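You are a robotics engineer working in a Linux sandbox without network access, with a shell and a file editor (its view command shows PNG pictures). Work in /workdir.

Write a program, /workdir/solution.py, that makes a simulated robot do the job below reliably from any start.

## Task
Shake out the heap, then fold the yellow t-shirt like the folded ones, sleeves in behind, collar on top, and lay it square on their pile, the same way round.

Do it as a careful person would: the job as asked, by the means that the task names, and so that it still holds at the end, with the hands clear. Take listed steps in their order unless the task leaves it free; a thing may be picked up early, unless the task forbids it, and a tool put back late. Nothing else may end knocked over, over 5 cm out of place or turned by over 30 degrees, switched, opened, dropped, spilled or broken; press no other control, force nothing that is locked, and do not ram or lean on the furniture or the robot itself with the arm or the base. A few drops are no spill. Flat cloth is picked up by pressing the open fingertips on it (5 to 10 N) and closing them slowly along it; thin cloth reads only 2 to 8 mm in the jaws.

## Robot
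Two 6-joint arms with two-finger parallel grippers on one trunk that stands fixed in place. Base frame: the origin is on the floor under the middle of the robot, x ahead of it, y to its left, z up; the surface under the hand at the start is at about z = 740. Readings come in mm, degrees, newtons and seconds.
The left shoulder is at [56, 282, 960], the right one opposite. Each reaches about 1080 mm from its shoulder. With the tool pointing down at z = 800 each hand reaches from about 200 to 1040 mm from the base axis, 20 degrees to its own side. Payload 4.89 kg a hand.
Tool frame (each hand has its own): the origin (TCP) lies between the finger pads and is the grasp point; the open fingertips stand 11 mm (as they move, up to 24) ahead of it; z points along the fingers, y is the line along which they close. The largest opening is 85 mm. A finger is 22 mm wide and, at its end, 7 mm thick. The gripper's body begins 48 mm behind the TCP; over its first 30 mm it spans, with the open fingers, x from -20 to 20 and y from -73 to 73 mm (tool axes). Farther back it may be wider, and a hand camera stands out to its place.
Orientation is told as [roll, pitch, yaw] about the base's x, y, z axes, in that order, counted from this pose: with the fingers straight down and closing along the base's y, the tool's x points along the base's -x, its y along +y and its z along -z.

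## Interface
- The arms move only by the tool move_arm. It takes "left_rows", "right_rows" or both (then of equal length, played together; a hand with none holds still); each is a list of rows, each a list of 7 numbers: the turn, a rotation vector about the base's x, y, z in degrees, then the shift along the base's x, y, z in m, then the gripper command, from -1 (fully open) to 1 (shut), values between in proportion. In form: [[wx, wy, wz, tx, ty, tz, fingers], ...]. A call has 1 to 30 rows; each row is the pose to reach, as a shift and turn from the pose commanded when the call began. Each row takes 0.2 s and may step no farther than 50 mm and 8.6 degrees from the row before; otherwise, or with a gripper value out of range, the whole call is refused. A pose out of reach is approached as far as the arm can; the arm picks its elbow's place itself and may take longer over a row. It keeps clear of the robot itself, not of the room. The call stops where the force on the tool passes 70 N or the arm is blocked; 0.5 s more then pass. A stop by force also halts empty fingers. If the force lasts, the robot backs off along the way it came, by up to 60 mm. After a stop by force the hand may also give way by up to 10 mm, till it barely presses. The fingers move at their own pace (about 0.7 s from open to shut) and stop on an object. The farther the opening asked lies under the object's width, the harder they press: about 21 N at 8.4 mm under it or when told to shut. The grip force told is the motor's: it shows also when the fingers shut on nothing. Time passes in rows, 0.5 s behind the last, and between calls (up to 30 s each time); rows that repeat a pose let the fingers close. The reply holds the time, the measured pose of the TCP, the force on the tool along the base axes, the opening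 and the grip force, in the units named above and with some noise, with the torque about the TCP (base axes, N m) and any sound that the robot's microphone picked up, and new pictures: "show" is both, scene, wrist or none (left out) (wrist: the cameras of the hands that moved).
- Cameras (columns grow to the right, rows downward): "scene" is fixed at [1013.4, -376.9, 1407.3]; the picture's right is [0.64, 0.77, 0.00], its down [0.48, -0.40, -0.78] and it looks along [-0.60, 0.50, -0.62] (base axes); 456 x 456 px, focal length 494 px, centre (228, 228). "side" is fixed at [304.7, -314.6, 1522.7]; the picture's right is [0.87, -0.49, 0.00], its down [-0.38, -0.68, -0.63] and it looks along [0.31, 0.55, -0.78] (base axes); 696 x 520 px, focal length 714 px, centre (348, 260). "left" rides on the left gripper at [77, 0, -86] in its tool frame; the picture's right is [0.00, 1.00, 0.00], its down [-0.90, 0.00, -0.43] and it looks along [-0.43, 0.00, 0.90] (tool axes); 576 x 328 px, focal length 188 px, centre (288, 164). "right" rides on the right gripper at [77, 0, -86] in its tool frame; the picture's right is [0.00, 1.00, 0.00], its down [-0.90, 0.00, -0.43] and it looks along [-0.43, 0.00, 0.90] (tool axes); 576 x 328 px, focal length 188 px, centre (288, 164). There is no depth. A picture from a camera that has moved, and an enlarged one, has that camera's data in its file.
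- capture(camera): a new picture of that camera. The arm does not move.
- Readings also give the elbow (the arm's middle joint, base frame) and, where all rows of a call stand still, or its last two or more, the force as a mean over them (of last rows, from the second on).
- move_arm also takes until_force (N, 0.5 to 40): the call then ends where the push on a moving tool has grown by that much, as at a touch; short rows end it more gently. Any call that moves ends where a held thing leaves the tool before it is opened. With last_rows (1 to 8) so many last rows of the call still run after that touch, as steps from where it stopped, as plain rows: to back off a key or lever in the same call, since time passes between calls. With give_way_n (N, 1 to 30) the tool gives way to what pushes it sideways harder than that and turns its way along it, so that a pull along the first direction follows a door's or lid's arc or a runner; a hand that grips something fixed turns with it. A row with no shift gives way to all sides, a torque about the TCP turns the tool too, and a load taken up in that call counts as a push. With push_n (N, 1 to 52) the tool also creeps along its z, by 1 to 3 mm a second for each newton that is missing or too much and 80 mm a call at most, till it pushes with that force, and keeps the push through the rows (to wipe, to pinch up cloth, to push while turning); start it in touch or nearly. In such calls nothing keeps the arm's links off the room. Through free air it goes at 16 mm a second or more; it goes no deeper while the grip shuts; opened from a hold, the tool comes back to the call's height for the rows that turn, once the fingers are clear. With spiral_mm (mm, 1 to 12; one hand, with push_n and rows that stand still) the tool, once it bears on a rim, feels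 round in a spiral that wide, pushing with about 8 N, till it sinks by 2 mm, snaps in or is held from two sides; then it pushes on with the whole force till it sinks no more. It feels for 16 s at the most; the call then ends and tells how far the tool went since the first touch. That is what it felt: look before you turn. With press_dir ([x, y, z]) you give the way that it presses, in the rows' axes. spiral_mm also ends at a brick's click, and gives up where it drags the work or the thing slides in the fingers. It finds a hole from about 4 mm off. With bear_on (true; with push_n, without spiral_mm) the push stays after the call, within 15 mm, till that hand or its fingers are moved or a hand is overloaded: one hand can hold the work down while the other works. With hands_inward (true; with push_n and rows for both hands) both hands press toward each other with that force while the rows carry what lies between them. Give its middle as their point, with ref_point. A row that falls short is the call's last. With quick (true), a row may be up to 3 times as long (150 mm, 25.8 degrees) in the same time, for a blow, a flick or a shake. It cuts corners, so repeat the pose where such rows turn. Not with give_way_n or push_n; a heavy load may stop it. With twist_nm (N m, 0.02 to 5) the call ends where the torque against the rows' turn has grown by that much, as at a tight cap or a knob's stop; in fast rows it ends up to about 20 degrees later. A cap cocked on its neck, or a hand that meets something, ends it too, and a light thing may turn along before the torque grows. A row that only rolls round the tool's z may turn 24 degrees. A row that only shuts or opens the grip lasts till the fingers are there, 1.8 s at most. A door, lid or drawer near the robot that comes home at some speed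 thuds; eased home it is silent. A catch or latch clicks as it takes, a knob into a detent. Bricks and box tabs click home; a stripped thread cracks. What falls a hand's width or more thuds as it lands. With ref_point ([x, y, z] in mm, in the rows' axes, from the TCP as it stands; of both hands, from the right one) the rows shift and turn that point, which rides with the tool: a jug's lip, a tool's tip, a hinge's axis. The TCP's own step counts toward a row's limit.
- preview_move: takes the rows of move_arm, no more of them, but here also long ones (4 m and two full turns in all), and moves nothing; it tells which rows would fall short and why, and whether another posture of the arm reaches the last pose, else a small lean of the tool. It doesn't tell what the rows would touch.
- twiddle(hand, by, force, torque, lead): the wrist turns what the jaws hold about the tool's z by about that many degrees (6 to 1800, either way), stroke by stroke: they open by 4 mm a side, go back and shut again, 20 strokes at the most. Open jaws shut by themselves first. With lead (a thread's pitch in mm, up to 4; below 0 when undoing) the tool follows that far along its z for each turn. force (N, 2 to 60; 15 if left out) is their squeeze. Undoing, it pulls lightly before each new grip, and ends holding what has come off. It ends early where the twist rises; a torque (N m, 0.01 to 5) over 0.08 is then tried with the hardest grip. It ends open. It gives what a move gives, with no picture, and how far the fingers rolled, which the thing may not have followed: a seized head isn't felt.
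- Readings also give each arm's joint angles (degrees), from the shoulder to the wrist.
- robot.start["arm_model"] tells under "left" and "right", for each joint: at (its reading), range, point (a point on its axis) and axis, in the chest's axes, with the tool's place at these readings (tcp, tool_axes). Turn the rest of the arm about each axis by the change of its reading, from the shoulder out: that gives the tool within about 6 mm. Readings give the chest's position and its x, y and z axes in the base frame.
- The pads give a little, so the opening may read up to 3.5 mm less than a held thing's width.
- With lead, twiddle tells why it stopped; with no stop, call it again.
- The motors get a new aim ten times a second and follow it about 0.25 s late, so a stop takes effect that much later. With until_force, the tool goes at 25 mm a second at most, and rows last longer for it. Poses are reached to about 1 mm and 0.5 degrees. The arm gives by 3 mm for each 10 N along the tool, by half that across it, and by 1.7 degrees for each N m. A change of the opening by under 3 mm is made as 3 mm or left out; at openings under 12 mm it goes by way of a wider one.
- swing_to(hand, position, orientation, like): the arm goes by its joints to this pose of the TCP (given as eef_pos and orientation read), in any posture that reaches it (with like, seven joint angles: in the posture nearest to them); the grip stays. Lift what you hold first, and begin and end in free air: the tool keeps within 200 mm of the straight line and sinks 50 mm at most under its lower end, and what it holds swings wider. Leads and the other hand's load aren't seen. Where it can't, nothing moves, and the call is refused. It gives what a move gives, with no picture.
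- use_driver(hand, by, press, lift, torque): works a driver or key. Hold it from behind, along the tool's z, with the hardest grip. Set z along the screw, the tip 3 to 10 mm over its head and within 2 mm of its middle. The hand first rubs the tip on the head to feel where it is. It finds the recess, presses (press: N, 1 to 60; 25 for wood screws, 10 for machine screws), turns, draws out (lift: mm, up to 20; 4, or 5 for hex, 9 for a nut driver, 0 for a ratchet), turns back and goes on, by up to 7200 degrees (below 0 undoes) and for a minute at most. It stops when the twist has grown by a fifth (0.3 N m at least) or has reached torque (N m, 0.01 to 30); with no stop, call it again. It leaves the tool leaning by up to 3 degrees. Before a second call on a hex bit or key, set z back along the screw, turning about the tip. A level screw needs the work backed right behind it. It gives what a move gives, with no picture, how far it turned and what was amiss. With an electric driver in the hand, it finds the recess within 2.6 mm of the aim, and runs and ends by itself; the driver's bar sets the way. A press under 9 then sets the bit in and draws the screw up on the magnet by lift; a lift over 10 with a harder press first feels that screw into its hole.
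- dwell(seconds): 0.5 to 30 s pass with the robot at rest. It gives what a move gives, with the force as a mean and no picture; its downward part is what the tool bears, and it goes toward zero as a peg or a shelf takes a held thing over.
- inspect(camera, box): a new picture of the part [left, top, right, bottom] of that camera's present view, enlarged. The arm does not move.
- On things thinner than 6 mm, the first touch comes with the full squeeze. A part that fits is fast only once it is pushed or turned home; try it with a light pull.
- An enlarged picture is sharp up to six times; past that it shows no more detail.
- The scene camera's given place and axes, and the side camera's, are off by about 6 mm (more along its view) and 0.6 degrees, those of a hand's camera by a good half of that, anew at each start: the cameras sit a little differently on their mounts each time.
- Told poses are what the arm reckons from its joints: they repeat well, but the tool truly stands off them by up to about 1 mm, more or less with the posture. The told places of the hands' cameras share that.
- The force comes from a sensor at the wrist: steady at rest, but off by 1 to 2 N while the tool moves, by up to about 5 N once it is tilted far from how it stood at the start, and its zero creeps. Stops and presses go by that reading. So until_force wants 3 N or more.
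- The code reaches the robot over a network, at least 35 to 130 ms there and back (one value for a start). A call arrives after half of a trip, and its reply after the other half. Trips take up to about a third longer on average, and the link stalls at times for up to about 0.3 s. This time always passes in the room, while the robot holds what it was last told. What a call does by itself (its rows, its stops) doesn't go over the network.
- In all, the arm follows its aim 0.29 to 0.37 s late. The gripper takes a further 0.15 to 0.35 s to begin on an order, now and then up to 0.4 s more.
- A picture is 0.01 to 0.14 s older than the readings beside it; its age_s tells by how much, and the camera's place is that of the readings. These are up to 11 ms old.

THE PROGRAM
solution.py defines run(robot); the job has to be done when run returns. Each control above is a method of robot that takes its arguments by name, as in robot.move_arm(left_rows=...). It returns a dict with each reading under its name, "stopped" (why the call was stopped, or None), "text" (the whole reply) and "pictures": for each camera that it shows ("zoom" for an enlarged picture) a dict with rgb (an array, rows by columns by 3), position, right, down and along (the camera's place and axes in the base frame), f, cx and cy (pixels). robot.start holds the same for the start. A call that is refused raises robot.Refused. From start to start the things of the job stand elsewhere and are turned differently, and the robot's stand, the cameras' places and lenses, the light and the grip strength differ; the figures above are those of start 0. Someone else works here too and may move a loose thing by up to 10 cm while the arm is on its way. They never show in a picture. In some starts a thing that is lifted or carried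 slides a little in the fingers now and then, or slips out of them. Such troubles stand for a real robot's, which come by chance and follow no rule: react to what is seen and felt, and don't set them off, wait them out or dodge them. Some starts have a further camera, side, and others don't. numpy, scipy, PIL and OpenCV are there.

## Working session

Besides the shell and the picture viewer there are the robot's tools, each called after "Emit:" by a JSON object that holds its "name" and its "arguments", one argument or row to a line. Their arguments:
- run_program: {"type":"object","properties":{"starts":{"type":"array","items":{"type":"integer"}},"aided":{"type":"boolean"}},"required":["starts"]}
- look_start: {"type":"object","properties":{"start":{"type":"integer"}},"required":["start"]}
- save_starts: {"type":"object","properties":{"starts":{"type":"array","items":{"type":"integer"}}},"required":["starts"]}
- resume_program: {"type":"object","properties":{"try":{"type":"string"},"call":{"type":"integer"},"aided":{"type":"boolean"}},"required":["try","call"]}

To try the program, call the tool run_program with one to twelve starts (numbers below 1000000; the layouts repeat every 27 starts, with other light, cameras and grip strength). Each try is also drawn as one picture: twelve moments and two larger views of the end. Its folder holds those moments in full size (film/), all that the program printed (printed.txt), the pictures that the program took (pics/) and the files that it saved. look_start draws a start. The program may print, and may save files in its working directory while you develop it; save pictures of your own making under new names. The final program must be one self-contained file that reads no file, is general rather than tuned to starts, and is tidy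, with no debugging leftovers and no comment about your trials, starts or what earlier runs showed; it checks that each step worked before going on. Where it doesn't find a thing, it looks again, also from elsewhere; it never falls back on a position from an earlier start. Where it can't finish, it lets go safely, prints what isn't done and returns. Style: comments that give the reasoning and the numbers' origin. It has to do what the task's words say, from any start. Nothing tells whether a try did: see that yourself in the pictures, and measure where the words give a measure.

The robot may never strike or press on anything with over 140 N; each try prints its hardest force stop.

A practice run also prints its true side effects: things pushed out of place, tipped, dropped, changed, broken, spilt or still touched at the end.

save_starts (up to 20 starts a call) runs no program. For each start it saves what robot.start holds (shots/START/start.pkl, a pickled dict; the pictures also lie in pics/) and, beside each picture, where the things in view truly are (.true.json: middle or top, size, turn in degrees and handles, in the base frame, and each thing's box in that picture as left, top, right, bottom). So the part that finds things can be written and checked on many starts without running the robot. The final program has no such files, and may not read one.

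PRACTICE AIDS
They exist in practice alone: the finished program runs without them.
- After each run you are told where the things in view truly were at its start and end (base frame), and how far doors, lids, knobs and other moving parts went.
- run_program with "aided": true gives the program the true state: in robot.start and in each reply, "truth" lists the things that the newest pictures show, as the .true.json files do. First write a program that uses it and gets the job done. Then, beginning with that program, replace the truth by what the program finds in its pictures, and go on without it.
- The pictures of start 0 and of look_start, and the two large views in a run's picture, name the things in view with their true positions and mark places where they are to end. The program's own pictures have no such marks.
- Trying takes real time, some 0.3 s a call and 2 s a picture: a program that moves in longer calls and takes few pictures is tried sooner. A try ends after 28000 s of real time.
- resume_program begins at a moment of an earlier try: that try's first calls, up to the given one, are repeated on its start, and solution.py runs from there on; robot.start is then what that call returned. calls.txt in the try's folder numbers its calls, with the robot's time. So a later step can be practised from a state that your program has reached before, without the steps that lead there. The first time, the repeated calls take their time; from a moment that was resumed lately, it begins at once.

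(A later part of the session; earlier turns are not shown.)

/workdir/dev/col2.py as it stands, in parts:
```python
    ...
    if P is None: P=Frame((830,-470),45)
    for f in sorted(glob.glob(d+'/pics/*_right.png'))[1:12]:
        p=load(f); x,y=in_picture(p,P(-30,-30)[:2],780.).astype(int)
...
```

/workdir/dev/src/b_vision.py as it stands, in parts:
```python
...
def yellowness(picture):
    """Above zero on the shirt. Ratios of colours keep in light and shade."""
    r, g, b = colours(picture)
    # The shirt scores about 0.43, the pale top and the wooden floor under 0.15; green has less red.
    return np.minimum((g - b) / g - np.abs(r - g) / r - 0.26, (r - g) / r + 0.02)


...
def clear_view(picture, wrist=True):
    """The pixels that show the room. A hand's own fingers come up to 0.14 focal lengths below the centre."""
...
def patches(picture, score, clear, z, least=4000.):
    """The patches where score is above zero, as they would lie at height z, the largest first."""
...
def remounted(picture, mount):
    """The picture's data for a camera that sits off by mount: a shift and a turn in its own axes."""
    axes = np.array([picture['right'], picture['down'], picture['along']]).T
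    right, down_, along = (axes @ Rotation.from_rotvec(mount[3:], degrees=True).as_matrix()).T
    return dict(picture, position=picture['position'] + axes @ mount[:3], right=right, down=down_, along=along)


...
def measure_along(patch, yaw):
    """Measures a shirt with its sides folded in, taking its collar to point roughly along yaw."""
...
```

```bash
cd /workdir/dev/src; cat b_vision.py
```

```text
# ---------------------------------------------------------------- seeing

def mirrored(half):
    return np.array(half + [(-u, v) for u, v in half[::-1]], float)


# Outlines as seen from above, right half, measured in pictures. The open shirt counts from the middle of
# its hem: hem corner, armpit, the cuff's two ends, shoulder seam, collar point, back of the neck.
SHIRT = mirrored([(166.5, 0), (166.5, 263), (203, 250), (260, 338), (145, 408), (53, 450), (25, 436)])
# A folded one counts from its middle: corner of the fold, shoulder, collar point, back of the neck.
FOLDED = mirrored([(40, -110), (76, -105), (84, -95), (89, 0), (90, 86), (62, 98), (48, 109), (20, 101)])


def colours(picture):
    rgb = cv2.GaussianBlur(picture['rgb'].astype('f4'), (0, 0), 0.8) + 4.    # the offset calms dark grain
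    return rgb[..., 0], rgb[..., 1], rgb[..., 2]


def yellowness(picture):
    """Above zero on the shirt. Ratios of colours keep in light and shade."""
    r, g, b = colours(picture)
    # The shirt scores about 0.43, the pale top and the wooden floor under 0.15; green has less red.
    return np.minimum((g - b) / g - np.abs(r - g) / r - 0.26, (r - g) / r + 0.02)


def coolness(picture):
    """Above zero on the folded shirt that tops the pile: red is its weakest colour, by about 0.3."""
    r, g, b = colours(picture)
    return np.minimum((g - r) / g - 0.16, (g - b) / g - 0.05)


def on_level(picture, pixels, z):
    """Where the rays through these pixels meet the height z."""
    rays = (np.array(picture['along'])
            + np.outer(pixels[:, 0] - picture['cx'], picture['right']) / picture['f']
            + np.outer(pixels[:, 1] - picture['cy'], picture['down']) / picture['f'])
    eye = np.array(picture['position'])
    return eye[:2] + rays[:, :2] * ((z - eye[2]) / np.minimum(rays[:, 2:], -0.05))


def clear_view(picture, wrist=True):
    """The pixels that show the room. A hand's own fingers come up to 0.14 focal lengths below the centre."""
    clear = np.zeros(picture['rgb'].shape[:2], bool)
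    clear[1:-1, 1:-1] = True
    if wrist:
        clear[int(picture['cy'] + 0.14 * picture['f']):] = False
    return clear


# edge and pixels hold the patch's true outline, on the table and in the picture; whole tells that nothing hides any part of it.
Patch = namedtuple('Patch', 'middle area edge pixels whole')


def patches(picture, score, clear, z, least=4000.):
    """The patches where score is above zero, as they would lie at height z, the largest first."""
    fine = 3        # outlines are traced at a third of a pixel
    mask = cv2.resize(score, None, fx=fine, fy=fine, interpolation=cv2.INTER_LINEAR) > 0
    clear = cv2.resize(clear.astype('u1'), None, fx=fine, fy=fine, interpolation=cv2.INTER_NEAREST)
    # Specks go; and as blurred rim pixels fail the colour test, the rest grows by two thirds of a pixel.
    mask = cv2.dilate(cv2.erode(mask.astype('u1'), np.ones((7, 7), 'u1')), np.ones((11, 11), 'u1')) & clear
    inner = cv2.erode(clear, np.ones((7, 7), 'u1'))
    found = []
    for contour in cv2.findContours(mask, cv2.RETR_EXTERNAL, cv2.CHAIN_APPROX_NONE)[0]:
        traced = contour[::2, 0]
        pixels = (traced + 0.5) / fine
        points = on_level(picture, pixels, z)
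        moments = cv2.moments(points.astype('f4'))
        if moments['m00'] > least:
            true = inner[traced[:, 1], traced[:, 0]] > 0
            middle = np.array([moments['m10'], moments['m01']]) / moments['m00']
            found.append(Patch(middle, moments['m00'], points[true], pixels[true], bool(true.all())))
    return sorted(found, key=lambda patch: -patch.area)


def along_outline(outline):
    """Points every 2 mm along a polygon, and its normals there."""
    points, normals = [], []
    for start, end in zip(outline, np.roll(outline, -1, 0)):
        length = np.linalg.norm(end - start)
        parts = np.arange(0, length, 2.) / length
        points.append(start + np.outer(parts, end - start))
        normals.append(np.tile([end[1] - start[1], start[0] - end[0]], (len(parts), 1)) / length)
    return np.concatenate(points), np.concatenate(normals)


# share is the part of the seen edge that lies on the outline, cover the part of the outline that is seen.
Fit = namedtuple('Fit', 'frame share cover error')


def fit_outline(edge, outline, guesses, near=8.):
    """Shifts and turns the outline onto the edge points, from each guess, and returns the best."""
    points, normals = along_outline(outline)
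    tree = cKDTree(points)
    some = edge[::max(1, len(edge) // 300)]
    fits = []
    for frame in guesses:
        for scale in np.geomspace(80, 4, 16):       # far points count less and less
            seen = frame.local(some)
            distance, index = tree.query(seen)
            normal = normals[index]
            weight = 1 / (1 + (distance / scale) ** 2)
            slopes = np.c_[normal, (seen[:, 0] * normal[:, 1] - seen[:, 1] * normal[:, 0]) / 100] * weight[:, None]
            gaps = np.sum((seen - points[index]) * normal, 1) * weight
            du, dv, dturn = np.linalg.solve(slopes.T @ slopes + 0.5 * np.eye(3), slopes.T @ gaps)
            frame = frame.moved(du, dv, np.degrees(dturn / 100))
        seen = frame.local(edge)
        distance = tree.query(seen)[0]
        fits.append(Fit(frame, np.mean(distance < near), np.mean(cKDTree(seen).query(points)[0] < near),
                        np.mean(np.minimum(distance, 2 * near))))
    return min(fits, key=lambda fit: fit.error)


def fit_anyhow(patch, outline):
    """Fits the outline to the patch whichever way round it lies."""
    middle = cv2.moments(outline.astype('f4'))
    back = -middle['m01'] / middle['m00']
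    return fit_outline(patch.edge, outline, [Frame(patch.middle, yaw).moved(v=back) for yaw in range(0, 360, 30)])


def remounted(picture, mount):
    """The picture's data for a camera that sits off by mount: a shift and a turn in its own axes."""
    axes = np.array([picture['right'], picture['down'], picture['along']]).T
    right, down_, along = (axes @ Rotation.from_rotvec(mount[3:], degrees=True).as_matrix()).T
    return dict(picture, position=picture['position'] + axes @ mount[:3], right=right, down=down_, along=along)


def fit_mount(views, frame, z):
    """Finds the camera's mount with which all views, pairs of picture and pixels, show one and the same shirt.

    Returns the mount and the mean distance of the seen edges from the shirt's outline.
    """
    points, normals = along_outline(SHIRT)
    tree = cKDTree(points)
    likely = np.array([4., 4., 6., 0.4, 0.4, 0.4])      # how far off a hand's camera is said to be

    def gaps(x):
        edge = np.concatenate([on_level(remounted(picture, x[3:]), pixels[::2], z) for picture, pixels in views])
        seen = frame.moved(*x[:3]).local(edge)
        index = tree.query(seen)[1]
        return np.sum((seen - points[index]) * normals[index], 1)

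    # Neighbouring edge points err together, so each counts as if it were unsure by 6 mm.
    x = least_squares(lambda x: np.r_[gaps(x) / 6., x[3:] / likely], np.zeros(9), loss='soft_l1',
                      x_scale=np.r_[1., 1., 0.2, likely], max_nfev=40).x
    return x[3:], np.abs(gaps(x)).mean()


# The outline of a partly folded shirt, in a frame along its middle line that starts at its straight end.
# widths are those at the straight end and at the collar's; bulge is the most that sticks out of its sides;
# neck is how far the far end dips between the collar's points.
Shape = namedtuple('Shape', 'frame length widths bulge neck')


def straight_side(points):
    """The line u = a + b v through the points, little swayed by a few that stick out."""
    slopes = np.c_[np.ones(len(points)), points[:, 1]]
    line = np.array([np.median(points[:, 0]), 0.])
    for scale in (20., 10., 5., 3., 3.):
        weight = 1 / (1 + ((points[:, 0] - slopes @ line) / scale) ** 2)
        line = np.linalg.lstsq(slopes * weight[:, None], points[:, 0] * weight, rcond=None)[0]
    return line


def sides(seen, low, high):
    """The leftmost and the rightmost of the edge points seen, in slices of 8 mm from v = low to high."""
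    slices = [seen[np.abs(seen[:, 1] - v) < 4] for v in np.arange(low, high, 8.)]
    slices = [part for part in slices if len(part)]
    if len(slices) < 4:
        raise Trouble('the shirt has lost its shape')
    return (np.array([part[part[:, 0].argmin()] for part in slices]),
            np.array([part[part[:, 0].argmax()] for part in slices]))


def measure_along(patch, yaw):
    """Measures a shirt with its sides folded in, taking its collar to point roughly along yaw."""
    frame = Frame(patch.middle, yaw)
    for _ in range(4):
        seen = frame.local(patch.edge)
        # The corners are rounded and the shoulders slope, so the sides are taken between them.
        left, right = sides(seen, seen[:, 1].min() + 20, seen[:, 1].max() - 35)
        offset, slope = (straight_side(left) + straight_side(right)) / 2
        frame = frame.moved(u=offset, yaw=-np.degrees(np.arctan(slope)))
    seen = frame.local(patch.edge)
    end = seen[(np.abs(seen[:, 0]) < 65) & (seen[:, 1] < 0), 1]
    frame = frame.moved(v=np.median(end) if len(end) else seen[:, 1].min())
    seen = frame.local(patch.edge)
    length = seen[:, 1].max()
    left, right = sides(seen, 20, length - 35)
    half = (straight_side(right) - straight_side(left)) / 2
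    bulge = np.max(np.abs(seen[:, 0]) - half[0] - half[1] * seen[:, 1])
    # The collar's points lie 53 to either side of the middle.
    left, middle, right = (seen[np.abs(seen[:, 0] - u) < wide, 1].max(initial=0.)
                           for u, wide in ((-53, 25), (0, 10), (53, 25)))
    return Shape(frame, length, 2 * (half[0] + half[1] * np.array([20, length - 35])), bulge,
                 (left + right) / 2 - middle)


def measure_shape(patch, yaw):
    """The same, however it is turned. Its collar is at the end with the dip, in doubt the one towards yaw."""
    _, size, angle = cv2.minAreaRect(patch.edge.astype('f4'))
    lengthwise = angle + 90 * (size[1] > size[0])
    return max((measure_along(patch, lengthwise + about) for about in (0, 180)),
               key=lambda shape: shape.neck + 3 * np.cos(np.radians(shape.frame.yaw - yaw)))


def in_picture(picture, points, z):
    """The pixels at which these points, at height z, appear."""
    rays = np.concatenate([points, np.full(points.shape[:-1] + (1,), z)], -1) - picture['position']
    depth = np.maximum(rays @ picture['along'], 1.)
    return np.stack([picture['cx'] + picture['f'] * (rays @ picture['right']) / depth,
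                     picture['cy'] + picture['f'] * (rays @ picture['down']) / depth], -1)


def edge_share(picture, score, edge, z):
    """Of those edge points that the picture should show, the part where it shows a border of the colour."""
    pixels = in_picture(picture, edge, z).astype(int)
    clear = clear_view(picture)
    inside = np.all((pixels >= 0) & (pixels < clear.shape[::-1]), 1)
    inside[inside] = clear[pixels[inside, 1], pixels[inside, 0]]
    seen = [patch.edge for patch in patches(picture, score, clear, z, 300.) if len(patch.edge)]
    if not seen or not inside.any():
        return float(not inside.any())
    return np.mean(cKDTree(np.concatenate(seen)).query(edge[inside])[0] < 12)
```

```bash
cd /workdir/dev/src; cat c_plans.py
```

```text
# ---------------------------------------------------------------- the hands' ways

# A plan holds a way, a list of poses, for each hand. Its first pose is where the shut fingers take the
# cloth; where it ends by letting go, its last three poses do that.

PILE_SIZE = np.array([189., 229.])      # width and length of a folded shirt on the pile

PINCH_DEPTH = 34.       # how far in from an edge it is pinched; under 24 it may slip beneath the fingers
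CORNER = (SHIRT[0, 0] - PINCH_DEPTH, 25.)       # the grip on a corner of the hem
CUFF = (218., 328.)                             # and on a cuff, in line with the shoulder

# Half the width that the sides are folded to. Both lie under half the pile's, since the cloth spreads by some
# 8 a side when it hangs; the hem's half is the narrower so that it hides under the collar's.
FOLD_AT_HEM = 74.
FOLD_AT_COLLAR = 86.
HEM_SHORT = 20.         # the hem stops this far short of the collar points, behind the shoulders
HEM_SHIFT = -7.         # and this far aside, since the side folded last spreads more than the first
GRIP_APART = 55.        # the folded shirt is held this far to either side of its middle
GRIP_DEPTH = 30.        # and this far in from its fold
LEAN = 46.              # the left hand's lean then; with more its camera would meet the table

# The open shirt with its left side folded in; the bend adds 6 at the hem.
HALF_FOLDED = np.r_[SHIRT[:9], [(-FOLD_AT_COLLAR, 433), (-FOLD_AT_HEM - 6, 0)]]


def part(plan, start, stop=None):
    return {hand: way[start:stop] for hand, way in plan.items()}


def letting_go(pose, away, gap=26.):
    """Opens the jaws just enough to free the cloth, and draws them off over its edge, so that it falls flat."""
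    return [Pose(pose.tip + by, pose.axes, gap) for by in (0., away, 1.3 * away + 45 * UP)]


def shaking(shirt, table):
    """Three plans: to lift the shirt by the corners of its hem, to flick it, and to draw it flat again.

    The shoulders keep to the table, since a collar or a sleeve that hangs free may land folded under.
    """
    top = 230.      # the cloth then lifts off up to the armpits
    lift, flick, spread = {}, {}, {}
    for hand, side in zip(HANDS, (-1, 1)):
        def held(rise, u=0., v=0., z=0.):
            # The hands go forward about as far as they rise, so the cloth is peeled off and not dragged.
            ahead = 1.25 * (np.hypot(rise, 60) - 60)
            return Pose(shirt(side * (CORNER[0] + u), CORNER[1] + ahead + v, table + 3 + rise + z), down(shirt.yaw), 0.)

        lift[hand] = [held(rise) for rise in np.linspace(0, top, 9)]
        # A quick row cuts corners, so each turning point counts twice.
        flick[hand] = ([held(top, v=-50, z=-70)] * 2 + [held(top)] * 2) * 3 + [held(top)] * 2
        # It ends a few mm wider and nearer than it began, which pulls the slack out.
        way = [held(top * (1 - done), 6 * done, -8 * done, 5 * done) for done in np.linspace(0, 1, 9)]
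        spread[hand] = way + letting_go(way[-1], 30 * side * shirt.u + 10 * UP, 30.)
    return lift, flick, spread


def turning_over(start, end, axes, rise, roll):
    """Carries a pinched edge from start to end along half an ellipse, while the hand rolls along by roll.

    rise is the height as a part of the half width: at 1 the cloth stays taut.
    """
    span = end - start
    hinge = np.cross(UP, span)
    half = np.linalg.norm(hinge) / 2
    return [Pose(start + span * (1 - np.cos(angle)) / 2 + rise * half * np.sin(angle) * UP,
                 turn(hinge, roll * angle / np.pi) @ axes, 0.) for angle in np.linspace(0, np.pi, 9 + int(half / 15))]


def side_fold(shirt, side, table):
    """Folds a side over the back, by its hem and its cuff; side is -1 for the left and 1 for the right."""
    # Each grip ends at its mirror image in the fold, less what the pinch and the bend take up (8 and 22).
    # The cuff also goes 10 towards the hem, and by a nearly taut arc: both draw the shoulder in.
    spots = {'right': (CORNER, (2 * FOLD_AT_HEM - CORNER[0] + 8, CORNER[1])),
             'left': (CUFF, (2 * FOLD_AT_COLLAR - CUFF[0] + 22, CUFF[1] - 10))}
    plan = {}
    for hand, (start, end) in spots.items():
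        way = turning_over(shirt(side * start[0], start[1], table + 3), shirt(side * end[0], end[1], table + 15),
                           down(shirt.yaw), 0.95, 40.)
        plan[hand] = way + letting_go(way[-1], -30 * side * shirt.u + 18 * UP, 23.)
    return plan


def hem_fold(strip, table):
    """Folds the hem up to the shoulders. The hands stand back to back, since their cameras would meet."""
    frame, depth = strip.frame, 30.
    end = strip.length - HEM_SHORT - depth - 22     # the pinched edge and the hem's curl reach on that far
    plan = {}
    for hand, side in zip(HANDS, (-1, 1)):
        # A low arc rolls the fold along; a taut one would drag the shirt.
        way = turning_over(frame(60 * side, depth, table + 6), frame(60 * side + HEM_SHIFT, end, table + 25),
                           down(frame.yaw + 90 * side), 0.65, 0.)
        plan[hand] = way + letting_go(way[-1], 30 * frame.v + 2 * UP, 23.)
    return plan


def holding(hand, frame, v, z, tilt=0.):
    """The pose of a hand on the folded shirt's fold; tilt turns the hanging cloth towards lying along v.

    The left hand leans, which lengthens its reach and makes room for the right one's camera. It keeps that
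    lean from pinch to release, so that it does not twist the cloth.
    """
    axes = down(frame.yaw - 90)
    if hand == 'right':
        return Pose(frame(GRIP_APART, v, z), turn(frame.u, tilt) @ axes, 0.)
    axes = turn(frame.u, tilt) @ turn(frame.v, -LEAN) @ axes
    return Pose(frame(-GRIP_APART, v, z) - 11 * axes[:, 0], axes, 0.)      # it bears on its fingers' corners


def hanging_length(length):
    return length - GRIP_DEPTH + 20     # the cloth in the fold straightens when it hangs


def lifting(bundle, table):
    """Lifts the folded shirt by its fold, swinging over its collar so that it is hardly dragged."""
    frame = bundle.frame.moved(yaw=180)
    height = hanging_length(bundle.length) + 75     # clear of the pile
    return {hand: [holding(hand, frame, -GRIP_DEPTH - 120 * (1 - np.cos(angle)), table + 5 + height * np.sin(angle))
                   for angle in np.linspace(0, np.pi / 2, 12)] for hand in HANDS}


def laying(length, pile, top):
    """Lands the hanging collar at the pile's far edge, lays the rest down towards the near one, and lets go."""
    hang = hanging_length(length)
    start = PILE_SIZE[1] / 2 - 12
    end = -PILE_SIZE[1] / 2 + GRIP_DEPTH - 11       # the pinched fold springs back by about 11
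    # As the hands come down as far as they go back, the cloth is neither dragged nor heaped.
    spots = [(start, hang + 38, 15), (start - 5, hang - 18, 15), (start + 0.35 * (end - start), 0.66 * hang, 15),
             (start + 0.76 * (end - start), 0.31 * hang, 20), (end, 12, 25)]
    plan = {}
    for hand in HANDS:
        way = [holding(hand, pile, v, top + z, tilt) for v, z, tilt in spots]
        # The jaws open a little upward, so that the lower finger does not dig into the pile.
        last = way[-1]._replace(tip=way[-1].tip + 4.4 * turn(pile.u, 25) @ pile.v)
        plan[hand] = way + letting_go(last, -(GRIP_DEPTH + 8) * pile.v + 8 * UP)
    return plan


def pushing(pile, goal, table):
    """The right hand's way to push the pile to the goal, down at its lowest shirt, so that all on it rides along."""
    across, along = pile.local(goal)
    by = across * pile.u + np.clip(along, -0.6 * abs(across), 0.6 * abs(across)) * pile.v   # or the fingers slip
    far = np.linalg.norm(by)
    ahead = by / far
    # The fingers point 17 degrees to the right. That lengthens the reach for a push to the left, where their
    # sides bear, 11 from their middle; for one to the right it gets their tips in under what overhangs.
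    axes = turn(pile.v, -17) @ down(pile.yaw - 90)
    # They straddle the line through the pile's middle, so the pile does not turn.
    touch = pile(0, 0, table + 7) - ahead * (PILE_SIZE[0] / 2 + (2 if across > 0 else 11)) * far / abs(across)
    return [Pose(touch + on * ahead + up * UP, axes, OPEN)
            for on, up in ((-40, 80), (-40, 0), (far, 0), (far - 30, 3), (far - 35, 90))]
```

```bash
cd /workdir/dev/src; cat d_job.py
```

```text
# ---------------------------------------------------------------- the job

PARK = Pose(np.array([430., 330., 950.]), down(0), OPEN)    # the left hand, out of the right camera's way
SURVEY = [(680., -200.), (380., -300.), (500., 150.), (650., -600.)]    # these views cover all within reach
TRIES = 3


def again(step, *arguments):
    """Runs a step that begins with a look, and repeats it where it misses."""
    for _ in range(TRIES - 1):
        try:
            return step(*arguments)
        except Miss as miss:
            print('Trying again:', miss)
    return step(*arguments)


class Job:
    def __init__(self, robot):
        self.robot = robot
        self.arms = Arms(robot)
        self.mount = np.zeros(6)
        self.table = TABLE_TOLD
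        self.pile_top = TABLE_TOLD + 42.    # two shirts, until a touch tells
        self.last_seen = None               # the shirt's edge in the latest look, and its height

    # ------------------------------------------------------------ looking

    def picture(self):
        return remounted(self.robot.capture(camera='right')['pictures']['right'], self.mount)

    def look(self, spot, yaw, height):
        """Pictures the spot with the right hand's camera from this far above the table."""
        # The camera trails 77 behind the TCP and 97 above the open fingertips. The view clear of the
        # fingers runs from 0.29 heights behind it to 0.65 ahead.
        tip = Frame(spot, yaw)(0, 77 - 0.17 * height, self.table + height - 97)
        goal = within_reach('right', Pose(tip, down(yaw), OPEN))
        self.arms.travel({'left': PARK, 'right': goal}, self.table + 120)
        return self.picture()

    def sightings(self, score, z, areas, spot, yaw, height):
        """Yields patches of a colour and size, each from as low a look as shows all of it.

        It looks at spot first, if that is given, and then wherever a survey from high up shows the colour.
        """
        def fitting(picture):
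            return [patch for patch in patches(picture, score(picture), clear_view(picture), z)
                    if (areas[0] if patch.whole else 0) < patch.area < areas[1]
                    and np.linalg.norm(patch.middle) < 1250]

        surveyed = (patch.middle for view in SURVEY for patch in fitting(self.look(view, 0., 540))[:3])
        for spot in chain([] if spot is None else [spot[:2]], surveyed):
            patch = None
            for now in range(height, 541, 80):
                found = fitting(self.look(spot, yaw, now))
                patch = min(found, key=lambda patch: np.linalg.norm(patch.middle - spot) / patch.area, default=None)
                if patch is None or patch.whole:
                    break
                spot = patch.middle
            if patch and patch.area > areas[0]:
                yield patch

    def see_shirt(self, spot, yaw, height, thick=2.):
        for patch in self.sightings(yellowness, self.table + thick, (15e3, 25e4), spot, yaw, height):
            self.last_seen = patch.edge, self.table + thick
            return patch
        raise Trouble('the yellow t-shirt is nowhere to be seen')

    def see_flat(self, outline, guess=None):
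        """Fits the outline of the open or half-folded shirt."""
        for _ in range(3):
            spot, yaw = (None, 0.) if guess is None else (guess(0, 225), wrap(2 * guess.yaw) / 2)
            patch = self.see_shirt(spot, yaw, 540)
            fit = fit_anyhow(patch, outline)
            note('shirt', fit, patch.whole)
            guess = fit.frame
            if patch.whole:
                break
        return fit

    def see_shape(self, spot, yaw, view, thick):
        shape = measure_shape(self.see_shirt(spot, view, 380, thick), yaw)
        note('shape', shape)
        return shape

    def see_pile(self, guess=None):
        spot, yaw = (None, 0.) if guess is None else (guess.origin, wrap(guess.yaw - 90))
        for patch in self.sightings(coolness, self.pile_top - 7, (25e3, 5e4), spot, yaw, 380):
            fit = fit_anyhow(patch, FOLDED)
            note('pile', fit)
            if fit.share > 0.8:
                return fit.frame
        raise Trouble('the pile of folded shirts is nowhere to be seen')

    def calibrate(self, shirt):
        """The open shirt, seen from three sides and two heights, shows how the camera sits on its mount."""
        views = []
        for yaw, height in ((0, 540), (90, 400), (-90, 400)):
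            picture = self.look(shirt(0, 225), shirt.yaw + yaw, height)
            found = patches(picture, yellowness(picture), clear_view(picture), self.table + 2)
            views += [(picture, patch.pixels) for patch in found[:1]]
        mount, error = fit_mount(views, shirt, self.table + 2)
        note('mount', mount, error)
        if len(views) == 3 and error < 2.5:
            self.mount = mount

    def check_unmoved(self):
        """From just above the shirt: is its edge still where it was seen? Someone may have moved it since."""
        edge, z = self.last_seen
        picture = self.picture()
        share = edge_share(picture, yellowness(picture), edge, z)
        note('unmoved', share)
        if share < 0.4:
            raise Miss('the shirt is no longer where it was seen')

    # ------------------------------------------------------------ handling cloth

    def feel(self, spot, yaw, z):
        """Sets the open fingers of the right hand on a thing expected at height z, and returns its height."""
        self.arms.travel({'right': Pose(np.r_[spot[:2], z + 20], down(yaw), OPEN)}, z + 60)
        return self.arms.touch('right', 50)

    def push(self, pile, goal):
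        """Slides the pile to the goal. The fingers stand as the goal does, so repeated pushes do not turn it on."""
        way = pushing(Frame(pile.origin, goal.yaw), goal.origin - pile.origin, self.table)
        self.arms.travel({'right': way[0]}, self.table + 110)
        self.arms.go({'right': way[1:]}, step=15)

    def check_hold(self):
        # Empty jaws read under 1, cloth 2 to 8.
        if any(self.arms.gap(hand) < 1.5 for hand in HANDS):
            self.let_go()
            raise Miss('the fingers do not hold the cloth')

    def let_go(self):
        """Opens the hands where they are, after lowering what they hold to the table, and lifts them off."""
        arms = self.arms
        shut = [hand for hand in HANDS if arms.aim[hand].gap < 10]
        drop = min([arms.aim[hand].tip[2] - self.table - 25 for hand in shut], default=0.)
        if drop > 0:
            arms.move({hand: [arms.shifted(hand, -drop * UP)] for hand in shut}, step=10, until_force=6)
        arms.move({hand: [arms.shifted(hand, 3 * UP, max(arms.aim[hand].gap, 30.))] * 4
                   + [arms.shifted(hand, max(0., self.table + 150 - arms.aim[hand].tip[2]) * UP, OPEN)]
                   for hand in HANDS}, step=15)

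    def pinch(self, poses):
        """Takes up the cloth's edge, which lies outward of the poses where the shut fingers are to end.

        One finger stays on the cloth while the other sweeps the edge to it.
        """
        def spot(pose):
            # The fingers close along the tool's y. Where the edge lies further in than planned, as after
            # a miss, the pinch follows it.
            frame = Frame(pose.tip, heading(pose.axes[:, 1] * (pose.axes[:, 1] @ (pose.tip - middle))))
            seen = frame.local(self.last_seen[0])
            depth = seen[np.abs(seen[:, 0]) < 11, 1].max(initial=0.)
            note('depth', depth)
            return frame.moved(v=min(0., depth - MIN_DEPTH))

        def ways(gaps, lift):
            return {hand: [Pose(spots[hand](0, now / 2, pose.tip[2] + lift), pose.axes, now) for now in gaps]
                    for hand, pose in poses.items()}

        middle = np.r_[self.last_seen[0].mean(0), 0.]
        spots = {hand: spot(pose) for hand, pose in poses.items()}
        gap = PINCH_DEPTH + 10
        self.arms.travel({hand: way[0] for hand, way in ways([gap], 50).items()}, self.table + 70)
        self.check_unmoved()
        self.arms.go(ways([gap], 3), step=20)
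        self.arms.go(ways([gap] * 3 + list(np.linspace(gap, 0, 8)[1:]) + [0, 0], 3), push_n=6, press_dir=[0, 0, -1])
        self.check_hold()

    def carry(self, ways, step=44., **options):
        """Moves the hands with the cloth in them. A call stops where it slips out, so the hold is checked first."""
        arrived = self.arms.move(ways, step, **options)
        self.check_hold()
        if not arrived:
            raise Trouble('the arms could not carry the shirt: %s' % (self.arms.reading['stopped'] or 'out of reach'))

    def release(self, ways):
        """Plays the last three poses of the ways: opens the fingers, waits for them, and draws them off."""
        self.arms.go({hand: [way[-3]] * 4 + way[-2:] for hand, way in ways.items()}, step=14)

    def fold(self, ways, outward, drag):
        """Makes a fold, after dragging the shirt outward by so much where the arms would be too short."""
        self.pinch({hand: way[0] for hand, way in ways.items()})
        if drag:
            self.carry({hand: [way[0]._replace(tip=way[0].tip + far * outward + 5 * UP) for far in (0, drag)]
                        for hand, way in ways.items()}, step=25)
        ways = shifted(ways, drag * outward)
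        self.carry({hand: way[1:-3] for hand, way in ways.items()})
        self.release(ways)

    # ------------------------------------------------------------ the steps

    def fold_left(self, guess):
        shirt, share, cover, _ = self.see_flat(SHIRT, guess)
        if min(share, cover) < 0.8:
            raise Trouble('the shirt does not lie open')
        ways = side_fold(shirt, -1, self.table)
        # The left hand has to reach the right cuff next, with 35 to spare for the open jaws and the drag's error.
        drag = least_shift([ways, side_fold(shirt.moved(u=35), 1, self.table)], -shirt.u, 190)
        note('drag', drag)
        self.fold(ways, -shirt.u, drag)
        return shirt.moved(u=-drag)

    def fold_right(self, guess):
        shirt, share, cover, _ = self.see_flat(HALF_FOLDED, guess)
        peek(self, 'half', shirt.moved(u=80, v=225), 2, 260)
        if min(share, cover) < 0.7:
            raise Trouble('the left side is not folded in')
        # A fold is never quite where it was planned, so only the half that still lies open tells the place.
        edge = self.last_seen[0]
        shirt = fit_outline(edge[shirt.local(edge)[:, 0] > -40], SHIRT, [shirt]).frame
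        peek(self, 'refit', shirt.moved(u=80, v=225))
        self.fold(side_fold(shirt, 1, self.table), shirt.u, 0.)
        return shirt

    def fold_hem(self, guess):
        strip = self.see_shape(guess(0, 225), guess.yaw, guess.yaw + 90, 6)
        peek(self, 'sleeves', strip.frame.moved(v=320), 5)
        if strip.length < 400 or max(strip.widths) > PILE_SIZE[0] + 25:
            raise Trouble('the sides are not folded in')
        ways = hem_fold(strip, self.table)
        drag = least_shift([ways], -strip.frame.v, 100)
        note('hem drag', drag)
        self.fold(ways, -strip.frame.v, drag)
        return strip.frame.moved(v=strip.length * 3 / 4 - drag)

    def see_bundle(self, middle):
        bundle = self.see_shape(middle.origin, middle.yaw, wrap(2 * middle.yaw) / 2, 10)
        if np.abs(np.r_[bundle.widths, bundle.length] - PILE_SIZE[[0, 0, 1]]).max() > 45:
            raise Trouble('the folded shirt is not of the size of those on the pile')
        return bundle

    def turn_round(self, middle, pile):
        """Lifted by its fold and laid down the other way, the shirt is turned over, collar on top. For the collar
        to point as on the pile then, it has to point the opposite way before; so it is turned on the table first.
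        """
        bundle = self.see_bundle(middle)
        start = bundle.frame.moved(v=bundle.length / 2 - 10)
        end = start.moved(u=20, v=-50, yaw=-180)
        level = self.feel(start.origin, start.yaw, self.table + 15)
        way = [Pose(start.origin + part * (end.origin - start.origin) + level * UP, down(start.yaw - 180 * part), OPEN)
               for part in np.linspace(0, 1, 23)]
        self.arms.go({'right': way}, step=12, push_n=4, press_dir=[0, 0, -1])
        self.arms.go({'right': [self.arms.shifted('right', 50 * UP)]}, step=25)
        return end

    def bring_near(self, pile, bundle):
        """Slides the pile towards the left arm till both hands can lay the shirt on it."""
        for _ in range(TRIES):
            towards = Frame(pile.origin, heading(ARM_BASE['left'] - pile.origin)).v
            far = least_shift([laying(bundle, pile, self.pile_top)], towards, 300)
            note('near', far)
            if far <= 5:        # the arm's length leaves that much to spare
                return pile
            # The pile may turn by a few degrees and trail behind the fingers, which costs up to 30 of reach.
            goal = Frame(pile.origin + (far + 30) * towards, self.home.yaw)
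            self.push(pile, goal)
            pile = self.see_pile(goal)
        raise Trouble('the pile is out of reach')

    def pick_up(self, middle):
        bundle = self.see_bundle(middle)
        peek(self, 'bundle', bundle.frame.moved(v=114), 10)
        arms = self.arms
        ways = lifting(bundle, self.table)

        def jaws(gaps, lift=0.):
            return {hand: [Pose(way[0].tip - bundle.frame.v * gap / 2 + lift * UP, way[0].axes, gap) for gap in gaps]
                    for hand, way in ways.items()}

        # The fold is soft enough to press by position: 5 above the table it gives 3 to 7 N.
        wide = GRIP_DEPTH + 26
        arms.travel({hand: way[0] for hand, way in jaws([wide], 55).items()}, self.table + 70)
        self.check_unmoved()
        arms.go(jaws([wide], 15), step=20)
        arms.go(jaws([wide] * 3), step=5)
        arms.go(jaws(list(np.linspace(wide, 0, 9)[1:]) + [0] * 3))
        self.check_hold()
        self.carry({hand: way[1:] for hand, way in ways.items()})
        return bundle

    def lay(self, bundle, pile):
        ways = laying(bundle, pile, self.pile_top)
        self.carry({hand: way[:1] for hand, way in ways.items()}, step=30)
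        picture = self.picture()
        note('pile from hang', edge_share(picture, coolness(picture), pile.world(along_outline(FOLDED)[0]), self.pile_top - 7))
        peek(self, 'hang', pile)
        self.arms.go({hand: way[1:-3] for hand, way in ways.items()}, step=22)
        self.release(ways)

    def do(self):
        shirt = self.see_flat(SHIRT).frame
        note('touch', self.feel(shirt(0, 225), shirt.yaw, self.table + 3))
        self.arms.go({'right': [self.arms.aim['right']] * 4}, push_n=5, press_dir=[0, 0, -1])
        note('press', self.arms.aim['right'].tip[2])
        self.calibrate(shirt)
        pile = self.see_pile()
        shirt = again(self.fold_left, shirt)
        shirt = again(self.fold_right, shirt)
        middle = again(self.fold_hem, shirt)
        middle = self.turn_round(middle, pile)
        home = self.home = self.see_pile(pile)
        self.pile_top = self.feel(home.origin, home.yaw - 90, self.pile_top) - 1
        note('pile top', self.pile_top)
        pile = self.bring_near(home, Shape(None, PILE_SIZE[1], None, None))
        bundle = again(self.pick_up, middle)
        self.lay(bundle, pile)
        thick = self.pile_top + 10 - self.table
        laid = self.see_shape(pile.origin, pile.yaw, pile.yaw - 90, thick)
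        peek(self, 'pile', pile, thick)
        if np.linalg.norm(home.origin - pile.origin) > 1:
            self.push(pile, home)
            laid = self.see_shape(home.origin, pile.yaw, pile.yaw - 90, thick)
            peek(self, 'home', home, thick)


def run(robot):
    job = Job(robot)
    try:
        job.do()
    except (Trouble, robot.Refused) as trouble:
        print('Not done:', trouble)
        job.let_go()
```

```bash
cd /workdir; ls runs | grep ^029; ls runs/029_start19 runs/029_start19/pics | head -80; grep -n "^#" runs/029_start19/log.txt | cut -c1-200; cat dev/rel.py; cat dev/last.py; cat dev/sum.sh; cat dev/chk2.py
```

```text
029_start10
029_start18
029_start19
029_start21
029_start23
029_start25
029_start41
029_start42
029_start56
029_start7
029_start70
029_start78
runs/029_start19:
calls.txt
film
film.png
k01_half.png
k02_sleeves.png
k03_bundle.png
k04_pile.png
k05_home.png
log.txt
pics
printed.txt
solution.py

runs/029_start19/pics:
000_left.json
000_left.png
000_right.json
000_right.png
000_scene.json
000_scene.png
000_side.json
000_side.png
002_right.json
002_right.png
005_right.json
005_right.png
007_right.json
007_right.png
014_right.json
014_right.png
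016_right.json
016_right.png
019_right.json
019_right.png
021_right.json
021_right.png
024_right.json
024_right.png
026_right.json
026_right.png
029_right.json
029_right.png
039_right.json
039_right.png
040_zoom.json
040_zoom.png
042_right.json
042_right.png
051_right.json
051_right.png
052_zoom.json
052_zoom.png
054_right.json
054_right.png
063_right.json
063_right.png
070_right.json
070_right.png
078_right.json
078_right.png
080_right.json
080_right.png
081_zoom.json
081_zoom.png
084_right.json
084_right.png
091_right.json
091_right.png
096_right.json
096_right.png
097_zoom.json
097_zoom.png
102_right.json
102_right.png
103_zoom.json
103_zoom.png
1:# V {}
4:# shirt (frame=F(428.1,-142.8,38.6) share=1.00 cover=0.90 error=1.59) False
6:# shirt (frame=F(427.2,-141.0,38.5) share=1.00 cover=1.00 error=1.64) True
9:# touch 743.07
11:# press 742.67
15:# mount [ 0.1 -0.9 -3.6  0.  -0.2 -0. ] 0.88
18:# pile (frame=F(784.8,-420.3,34.7) share=1.00 cover=1.00 error=1.24)
20:# shirt (frame=F(425.6,-143.9,38.5) share=1.00 cover=1.00 error=1.30) True
21:# drag 55.00
22:# depth 34.42
23:# depth 38.95
25:# unmoved 1.00
32:# shirt (frame=F(391.4,-108.5,39.0) share=1.00 cover=1.00 error=1.49) True
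35:# depth 34.32
36:# depth 38.85
38:# unmoved 0.89
44:# shape (frame=F(387.7,-105.3,39.3) length=446.01 widths=[167.7 169.8] bulge=2.23)
46:# hem drag 0.00
47:# depth 32.11
48:# depth 34.38
50:# unmoved 1.00
56:# shape (frame=F(555.1,29.3,38.9) length=223.69 widths=[178.1 169.2] bulge=1.46)
62:# pile (frame=F(785.4,-419.8,34.6) share=1.00 cover=1.00 error=1.02)
65:# pile top 780.47
66:# near 25.00
70:# pile (frame=F(743.8,-380.7,38.9) share=1.00 cover=1.00 error=1.30)
71:# near 0.00
73:# shape (frame=F(685.0,121.8,-134.6) length=230.73 widths=[176.3 168.9] bulge=0.90)
76:# unmoved 1.00
82:# pile from hang 0.67
87:# shape (frame=F(657.6,-456.4,39.8) length=237.81 widths=[171.4 207.1] bulge=1.97)
92:# shape (frame=F(683.7,-491.0,34.1) length=238.47 widths=[173. 207.] bulge=1.84)
import sys,re,numpy as np
# positions relative to the true green shirt, after laying and at home
for d in sys.argv[1:]:
    out=d.split('start')[-1].rjust(6)
    for l in open(d+'/log.txt'):
        m=re.match(r'\s+W (pile|home) ',l)
        if not m or 'pile none' in l: continue
        a,b=l.split(' box '); box,rest=b.split(' pile ')
        P=np.array(re.findall(r'-?\d+\.?\d*',rest.split('blue')[0]),float); c,s=np.cos(np.radians(P[2])),np.sin(np.radians(P[2]))
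        R=lambda p:np.array([(p[0]-P[0])*c+(p[1]-P[1])*s,-(p[0]-P[0])*s+(p[1]-P[1])*c])
        pts=[np.array(eval(x),float) for x in re.findall(r'\[.*?\]',a)]
        B=np.array([R(eval(x)) for x in re.findall(r'\[.*?\]',box)])
        near=B[B[:,1]<0]; far=B[B[:,1]>0]
        f=lambda x:'%4d'%round(x)
        out+=f" | {m.group(1)} neck{f(R(pts[4])[0])}{f(R(pts[4])[1])} z{pts[4][2]:.0f} hem{f(R(pts[0])[0])}{f(R(pts[1])[0])} near{f(near[:,0].min())}{f(near[:,0].max())} v{f(near[:,1].min())}{f(near[:,1].max())} far{f(far[:,0].min())}{f(far[:,0].max())} top {a.split('top')[1].strip()[:3]}"
    print(out)
import sys,cv2,numpy as np,glob
# last.py size cols dirs : the last k picture of each run
h=int(sys.argv[1]); n=int(sys.argv[2]); ims=[]
for d in sys.argv[3:]:
    f=sorted(glob.glob(d+'/k[0-9]*.png'))[-1]; im=cv2.resize(cv2.imread(f),(h,h),interpolation=cv2.INTER_AREA)
    cv2.putText(im,d.split('start')[-1]+' '+f.split('/')[-1][4:-4],(3,14),0,0.5,(0,0,255),1); ims.append(im)
while len(ims)%n: ims.append(np.zeros_like(ims[0]))
cv2.imwrite('/workdir/dev/o.png',np.vstack([np.hstack(ims[i:i+n]) for i in range(0,len(ims),n)]))
#!/bin/bash
# end-state summary
for d in "$@"; do echo "$(basename $d | sed 's/.*start//') $(grep '# shape' $d/log.txt | tail -1 | sed 's/.*length/L/') | $(grep ' W ' $d/log.txt | tail -1 | cut -c6-)"; done
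exec(open('/workdir/dev/lay.py').read().replace("__name__=='__main__'","False"))
exec(open('/workdir/dev/src/b_vision.py').read()); exec(open('/workdir/dev/src/c_plans.py').read())
def worst(w): return {h[0]:round(max(shortfall(h,p) for p in way)) for h,way in w.items()}
for n,(S,P) in L.items():
    if P is None: continue
    T=740
    a,b=side_fold(S,-1,T),side_fold(S,1,T)
    b0=shifted({h:w[:1] for h,w in b.items()},20*S.u+50*UP)
    d=least_shift([a,b,b0],-S.u,220); d1=least_shift([a],-S.u,220)
    S2=S.moved(u=-d); st=Shape(S2,443,None,0); hf=hem_fold(st,T); d2=least_shift([hf],-S.v,150)
    B=Shape(S2.moved(v=443-d2,yaw=180).moved(v=0),230,None,0)
    B=Shape(S2.moved(v=443-d2,yaw=180),230,None,0)
    tw=Frame(B.frame.origin,heading(ARM_BASE['right']-B.frame.origin)).v
    d3=least_shift([lifting(B,T)],tw,200)
    tp=Frame(P.origin,heading(ARM_BASE['left']-P.origin)).v
    la=laying(B,P,781); d4=least_shift([la],tp,260)
    print(n,d4,d4 and [round(shortfall("right",p)) for p in pushing(P,d4*tp,T)])
```

```bash
cd /workdir; cat > dev/off1.py <<'E'
import json,glob,re,sys
from PIL import Image
for f in ('a_base','b_vision','c_plans'): exec(open(f'/workdir/dev/src/{f}.py').read())
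np.set_printoptions(precision=1,suppress=True,linewidth=200)
def load(p):
    j=json.load(open(p[:-4]+'.json')); j['rgb']=np.array(Image.open(p).convert('RGB'))
    for k in ('position','right','down','along'): j[k]=np.array(j[k])
    return j
if __name__=='__main__':
  print(open('runs/029_start19/pics/051_right.json').read())
  for d in sorted(glob.glob('runs/029_start*')):
    log=open(d+'/log.txt').read()
    mount=np.array(re.search(r'# mount \[(.*?)\]',log).group(1).split(),float)
    zs=sorted(glob.glob(d+'/pics/*_zoom.png')); rs=sorted(glob.glob(d+'/pics/*_right.png'))
    out=d.split('start')[1]
    for tag,zp,z in zip(('half','strip','bundle','laid','home'),zs,(742,746,750,791,791)):
        if tag=='half': continue
        p=[r for r in rs if r<zp][-1]; pic=remounted(load(p),mount)
        pa=patches(pic,yellowness(pic),clear_view(pic),z)[0]
        _,size,angle=cv2.minAreaRect(pa.edge.astype('f4')); lw=angle+90*(size[1]>size[0])
        ss=sorted([measure_along(pa,lw+a) for a in (0,180)],key=lambda s:-s.neck)
        s=ss[0]
        out+=f" | {tag} y{s.frame.yaw:.0f} L{s.length:.0f} w{s.widths.round()} b{s.bulge:.0f} n{s.neck:.1f}/{ss[1].neck:.1f}"
    print(out)
E
python3 dev/off1.py
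```

```text
{"position": [606.1, -16.5, 1117.4], "right": [-0.7798, -0.626, 0.0036], "down": [-0.5657, 0.7071, 0.4243], "along": [-0.2681, 0.3288, -0.9055], "f": 188.3, "cx": 288.0, "cy": 164.0, "age_s": 0.049}
10 | strip y49 L443 w[170. 177.] b1 n13.7/2.8 | bundle y-125 L235 w[175. 172.] b1 n13.2/0.8 | laid y64 L237 w[175. 200.] b3 n7.0/-0.4 | home y58 L236 w[177. 199.] b3 n6.4/-0.8
18 | strip y42 L444 w[165. 173.] b2 n12.8/2.6 | bundle y-132 L237 w[169. 171.] b1 n13.3/-0.5 | laid y59 L238 w[170. 200.] b6 n5.8/-1.0 | home y54 L236 w[173. 199.] b6 n5.8/-1.4
19 | strip y39 L446 w[168. 170.] b2 n12.8/2.2 | bundle y-135 L231 w[176. 169.] b1 n13.2/2.5 | laid y40 L237 w[171. 207.] b2 n4.1/-0.3 | home y34 L238 w[173. 207.] b2 n4.5/-0.5
21 | strip y46 L444 w[160. 174.] b1 n13.2/7.9 | bundle y-129 L230 w[172. 172.] b1 n12.9/0.3 | laid y38 L239 w[169. 193.] b4 n7.5/-0.4
23 | strip y41 L444 w[166. 179.] b2 n12.8/1.2 | bundle y-134 L238 w[176. 176.] b1 n13.3/-0.7 | laid y62 L235 w[175. 194.] b3 n7.5/-1.4 | home y57 L234 w[176. 193.] b3 n7.3/-1.2
25 | strip y48 L444 w[162. 178.] b2 n13.5/4.8 | bundle y-128 L234 w[174. 175.] b1 n12.9/-0.7 | laid y30 L231 w[172. 196.] b2 n7.2/-0.7 | home y23 L232 w[175. 194.] b2 n7.2/-0.3
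41 | strip y50 L445 w[164. 177.] b2 n13.1/4.9 | bundle y-123 L231 w[176. 172.] b1 n13.3/-0.9 | laid y70 L232 w[171. 198.] b5 n7.0/-0.6 | home y64 L232 w[174. 197.] b3 n7.5/-0.9
42 | strip y45 L445 w[165. 176.] b3 n12.9/5.8 | bundle y-128 L231 w[176. 172.] b1 n13.2/-2.1 | laid y57 L234 w[173. 204.] b2 n6.2/0.2 | home y52 L233 w[173. 204.] b2 n6.6/-0.2
56 | strip y52 L444 w[165. 171.] b2 n13.0/6.1 | bundle y-122 L231 w[173. 167.] b1 n12.8/1.7 | laid y66 L235 w[173. 205.] b1 n3.4/0.4 | home y60 L234 w[173. 206.] b1 n5.0/0.7
7 | strip y46 L444 w[167. 174.] b2 n12.1/3.6 | bundle y-129 L236 w[173. 172.] b1 n13.3/0.8 | laid y50 L244 w[169. 204.] b6 n4.6/-1.0
70 | strip y41 L444 w[169. 175.] b2 n12.3/4.4 | bundle y-133 L230 w[175. 171.] b1 n12.7/-0.0 | laid y49 L233 w[171. 194.] b3 n3.2/-0.2 | home y44 L232 w[172. 193.] b2 n3.3/0.1
78 | strip y47 L443 w[160. 178.] b2 n12.2/3.7 | bundle y-128 L231 w[174. 174.] b1 n12.8/0.5 | laid y73 L243 w[173. 197.] b3 n6.5/-0.8 | home y68 L244 w[177. 196.] b2 n6.0/-1.0
```

```bash
cd /workdir; python3 dev/last.py 330 4 runs/029_start*; python3 dev/rel.py runs/029_start*; cat runs/029_start19/printed.txt; grep -n " W " runs/029_start19/log.txt | cut -c1-300
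```

```text
    10 | pile neck   5 118 z773 hem -46  30 near -76  79 v-108-104 far -87  86 top 815 | home neck   8 119 z773 hem -44  33 near -75  81 v-107-105 far -84  89 top 815
    18 | pile neck   6 120 z773 hem -60  27 near -80  79 v-112-102 far -86  94 top 823 | home neck   9 120 z773 hem -57  31 near -76  83 v-110-101 far -82  98 top 823
    19 | pile neck  11 119 z776 hem -65  45 near -80  79 v-108-100 far -72 100 top 817 | home neck  13 120 z775 hem -62  47 near -79  80 v-111-100 far -69 103 top 817
    21 | pile neck   3 115 z781 hem -46  49 near -80  81 v-108-102 far -87  91 top 821
    23 | pile neck   0 121 z770 hem -47  32 near -80  85 v-103 -98 far -91  92 top 816 | home neck   3 120 z770 hem -45  35 near -78  88 v-103 -99 far -88  93 top 816
    25 | pile neck   0 119 z773 hem -55  28 near -79  84 v-103-100 far -99  80 top 818 | home neck   7 119 z772 hem -48  33 near -75  86 v-103 -98 far -93  86 top 818
    41 | pile neck   0 119 z774 hem -58  22 near -76  84 v-102-100 far -89  91 top 819 | home neck   6 120 z773 hem -54  26 near -77  85 v-102-100 far -85  96 top 819
    42 | pile neck  -1 120 z775 hem -53  56 near -75  84 v-104-100 far -92  98 top 820 | home neck   3 119 z775 hem -48  61 near -71  88 v-104-101 far -88 104 top 820
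    56 | pile neck   9 120 z775 hem -67  23 near -77  81 v-105 -99 far -91  98 top 818 | home neck  11 120 z774 hem -66  24 near -77  81 v-106 -97 far -89 102 top 818
     7 | pile neck  -7 119 z778 hem -62  31 near -79  72 v-112-111 far -98  82 top 820
    70 | pile neck   0 118 z777 hem -69  27 near -77  81 v-103-100 far -91  81 top 820 | home neck   3 119 z776 hem -66  31 near -76  79 v-104-102 far -87  85 top 820
    78 | pile neck   3 118 z779 hem -57  32 near -78  80 v-107-106 far -97  94 top 817 | home neck  10 116 z781 hem -51  38 near -73  85 v-110-108 far -90 101 top 817
33:   W half hem [86, -223, 742] [-84, -218, 757] slv [-24, 113, 758] [171, 123, 742] neck [-79, 210, 742] top 769.0 box [-156, -223] [86, -223] [171, 123] [-160, 206] pile none blue none
34:   W refit hem [86, -223, 742] [-84, -219, 757] slv [-24, 113, 758] [171, 123, 742] neck [-79, 210, 742] top 769.0 box [-156, -223] [86, -223] [171, 123] [-160, 206] pile none blue none
45:   W sleeves hem [11, -314, 758] [-10, -313, 757] slv [52, 16, 757] [-54, 20, 760] neck [3, 114, 742] top 768.0 box [-80, -316] [81, -317] [84, 109] [-78, 113] pile none blue none
74:   W bundle hem [21, 93, 744] [-13, 86, 743] slv [53, 9, 751] [-60, 14, 751] neck [0, 104, 742] top 776.0 box [84, -108] [81, 100] [-82, 100] [-80, -106] pile none blue none
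83:   W hang hem [-60, 87, 846] [35, 100, 850] slv [-45, 125, 900] [51, 104, 892] neck [9, 125, 824] top 1055.0 box [-88, 61] [74, 60] [93, 114] [-77, 135] pile [-0.4  0.6] -0.9 blue [15.6 10.8] -2.9
88:   W pile hem [-64, 74, 786] [46, 69, 785] slv [-42, 54, 804] [52, 45, 797] neck [12, 119, 776] top 817.0 box [-82, -98] [77, -109] [101, 105] [-71, 119] pile [-0.4  0.6] -0.9 blue [15.6 10.8] -2.9
93:   W home hem [-63, 66, 786] [46, 59, 785] slv [-42, 45, 804] [52, 34, 797] neck [13, 111, 775] top 817.0 box [-85, -106] [74, -121] [103, 94] [-69, 111] pile [-3.  -8.1] -1.6 blue [7.5 1.7] -3.6
```

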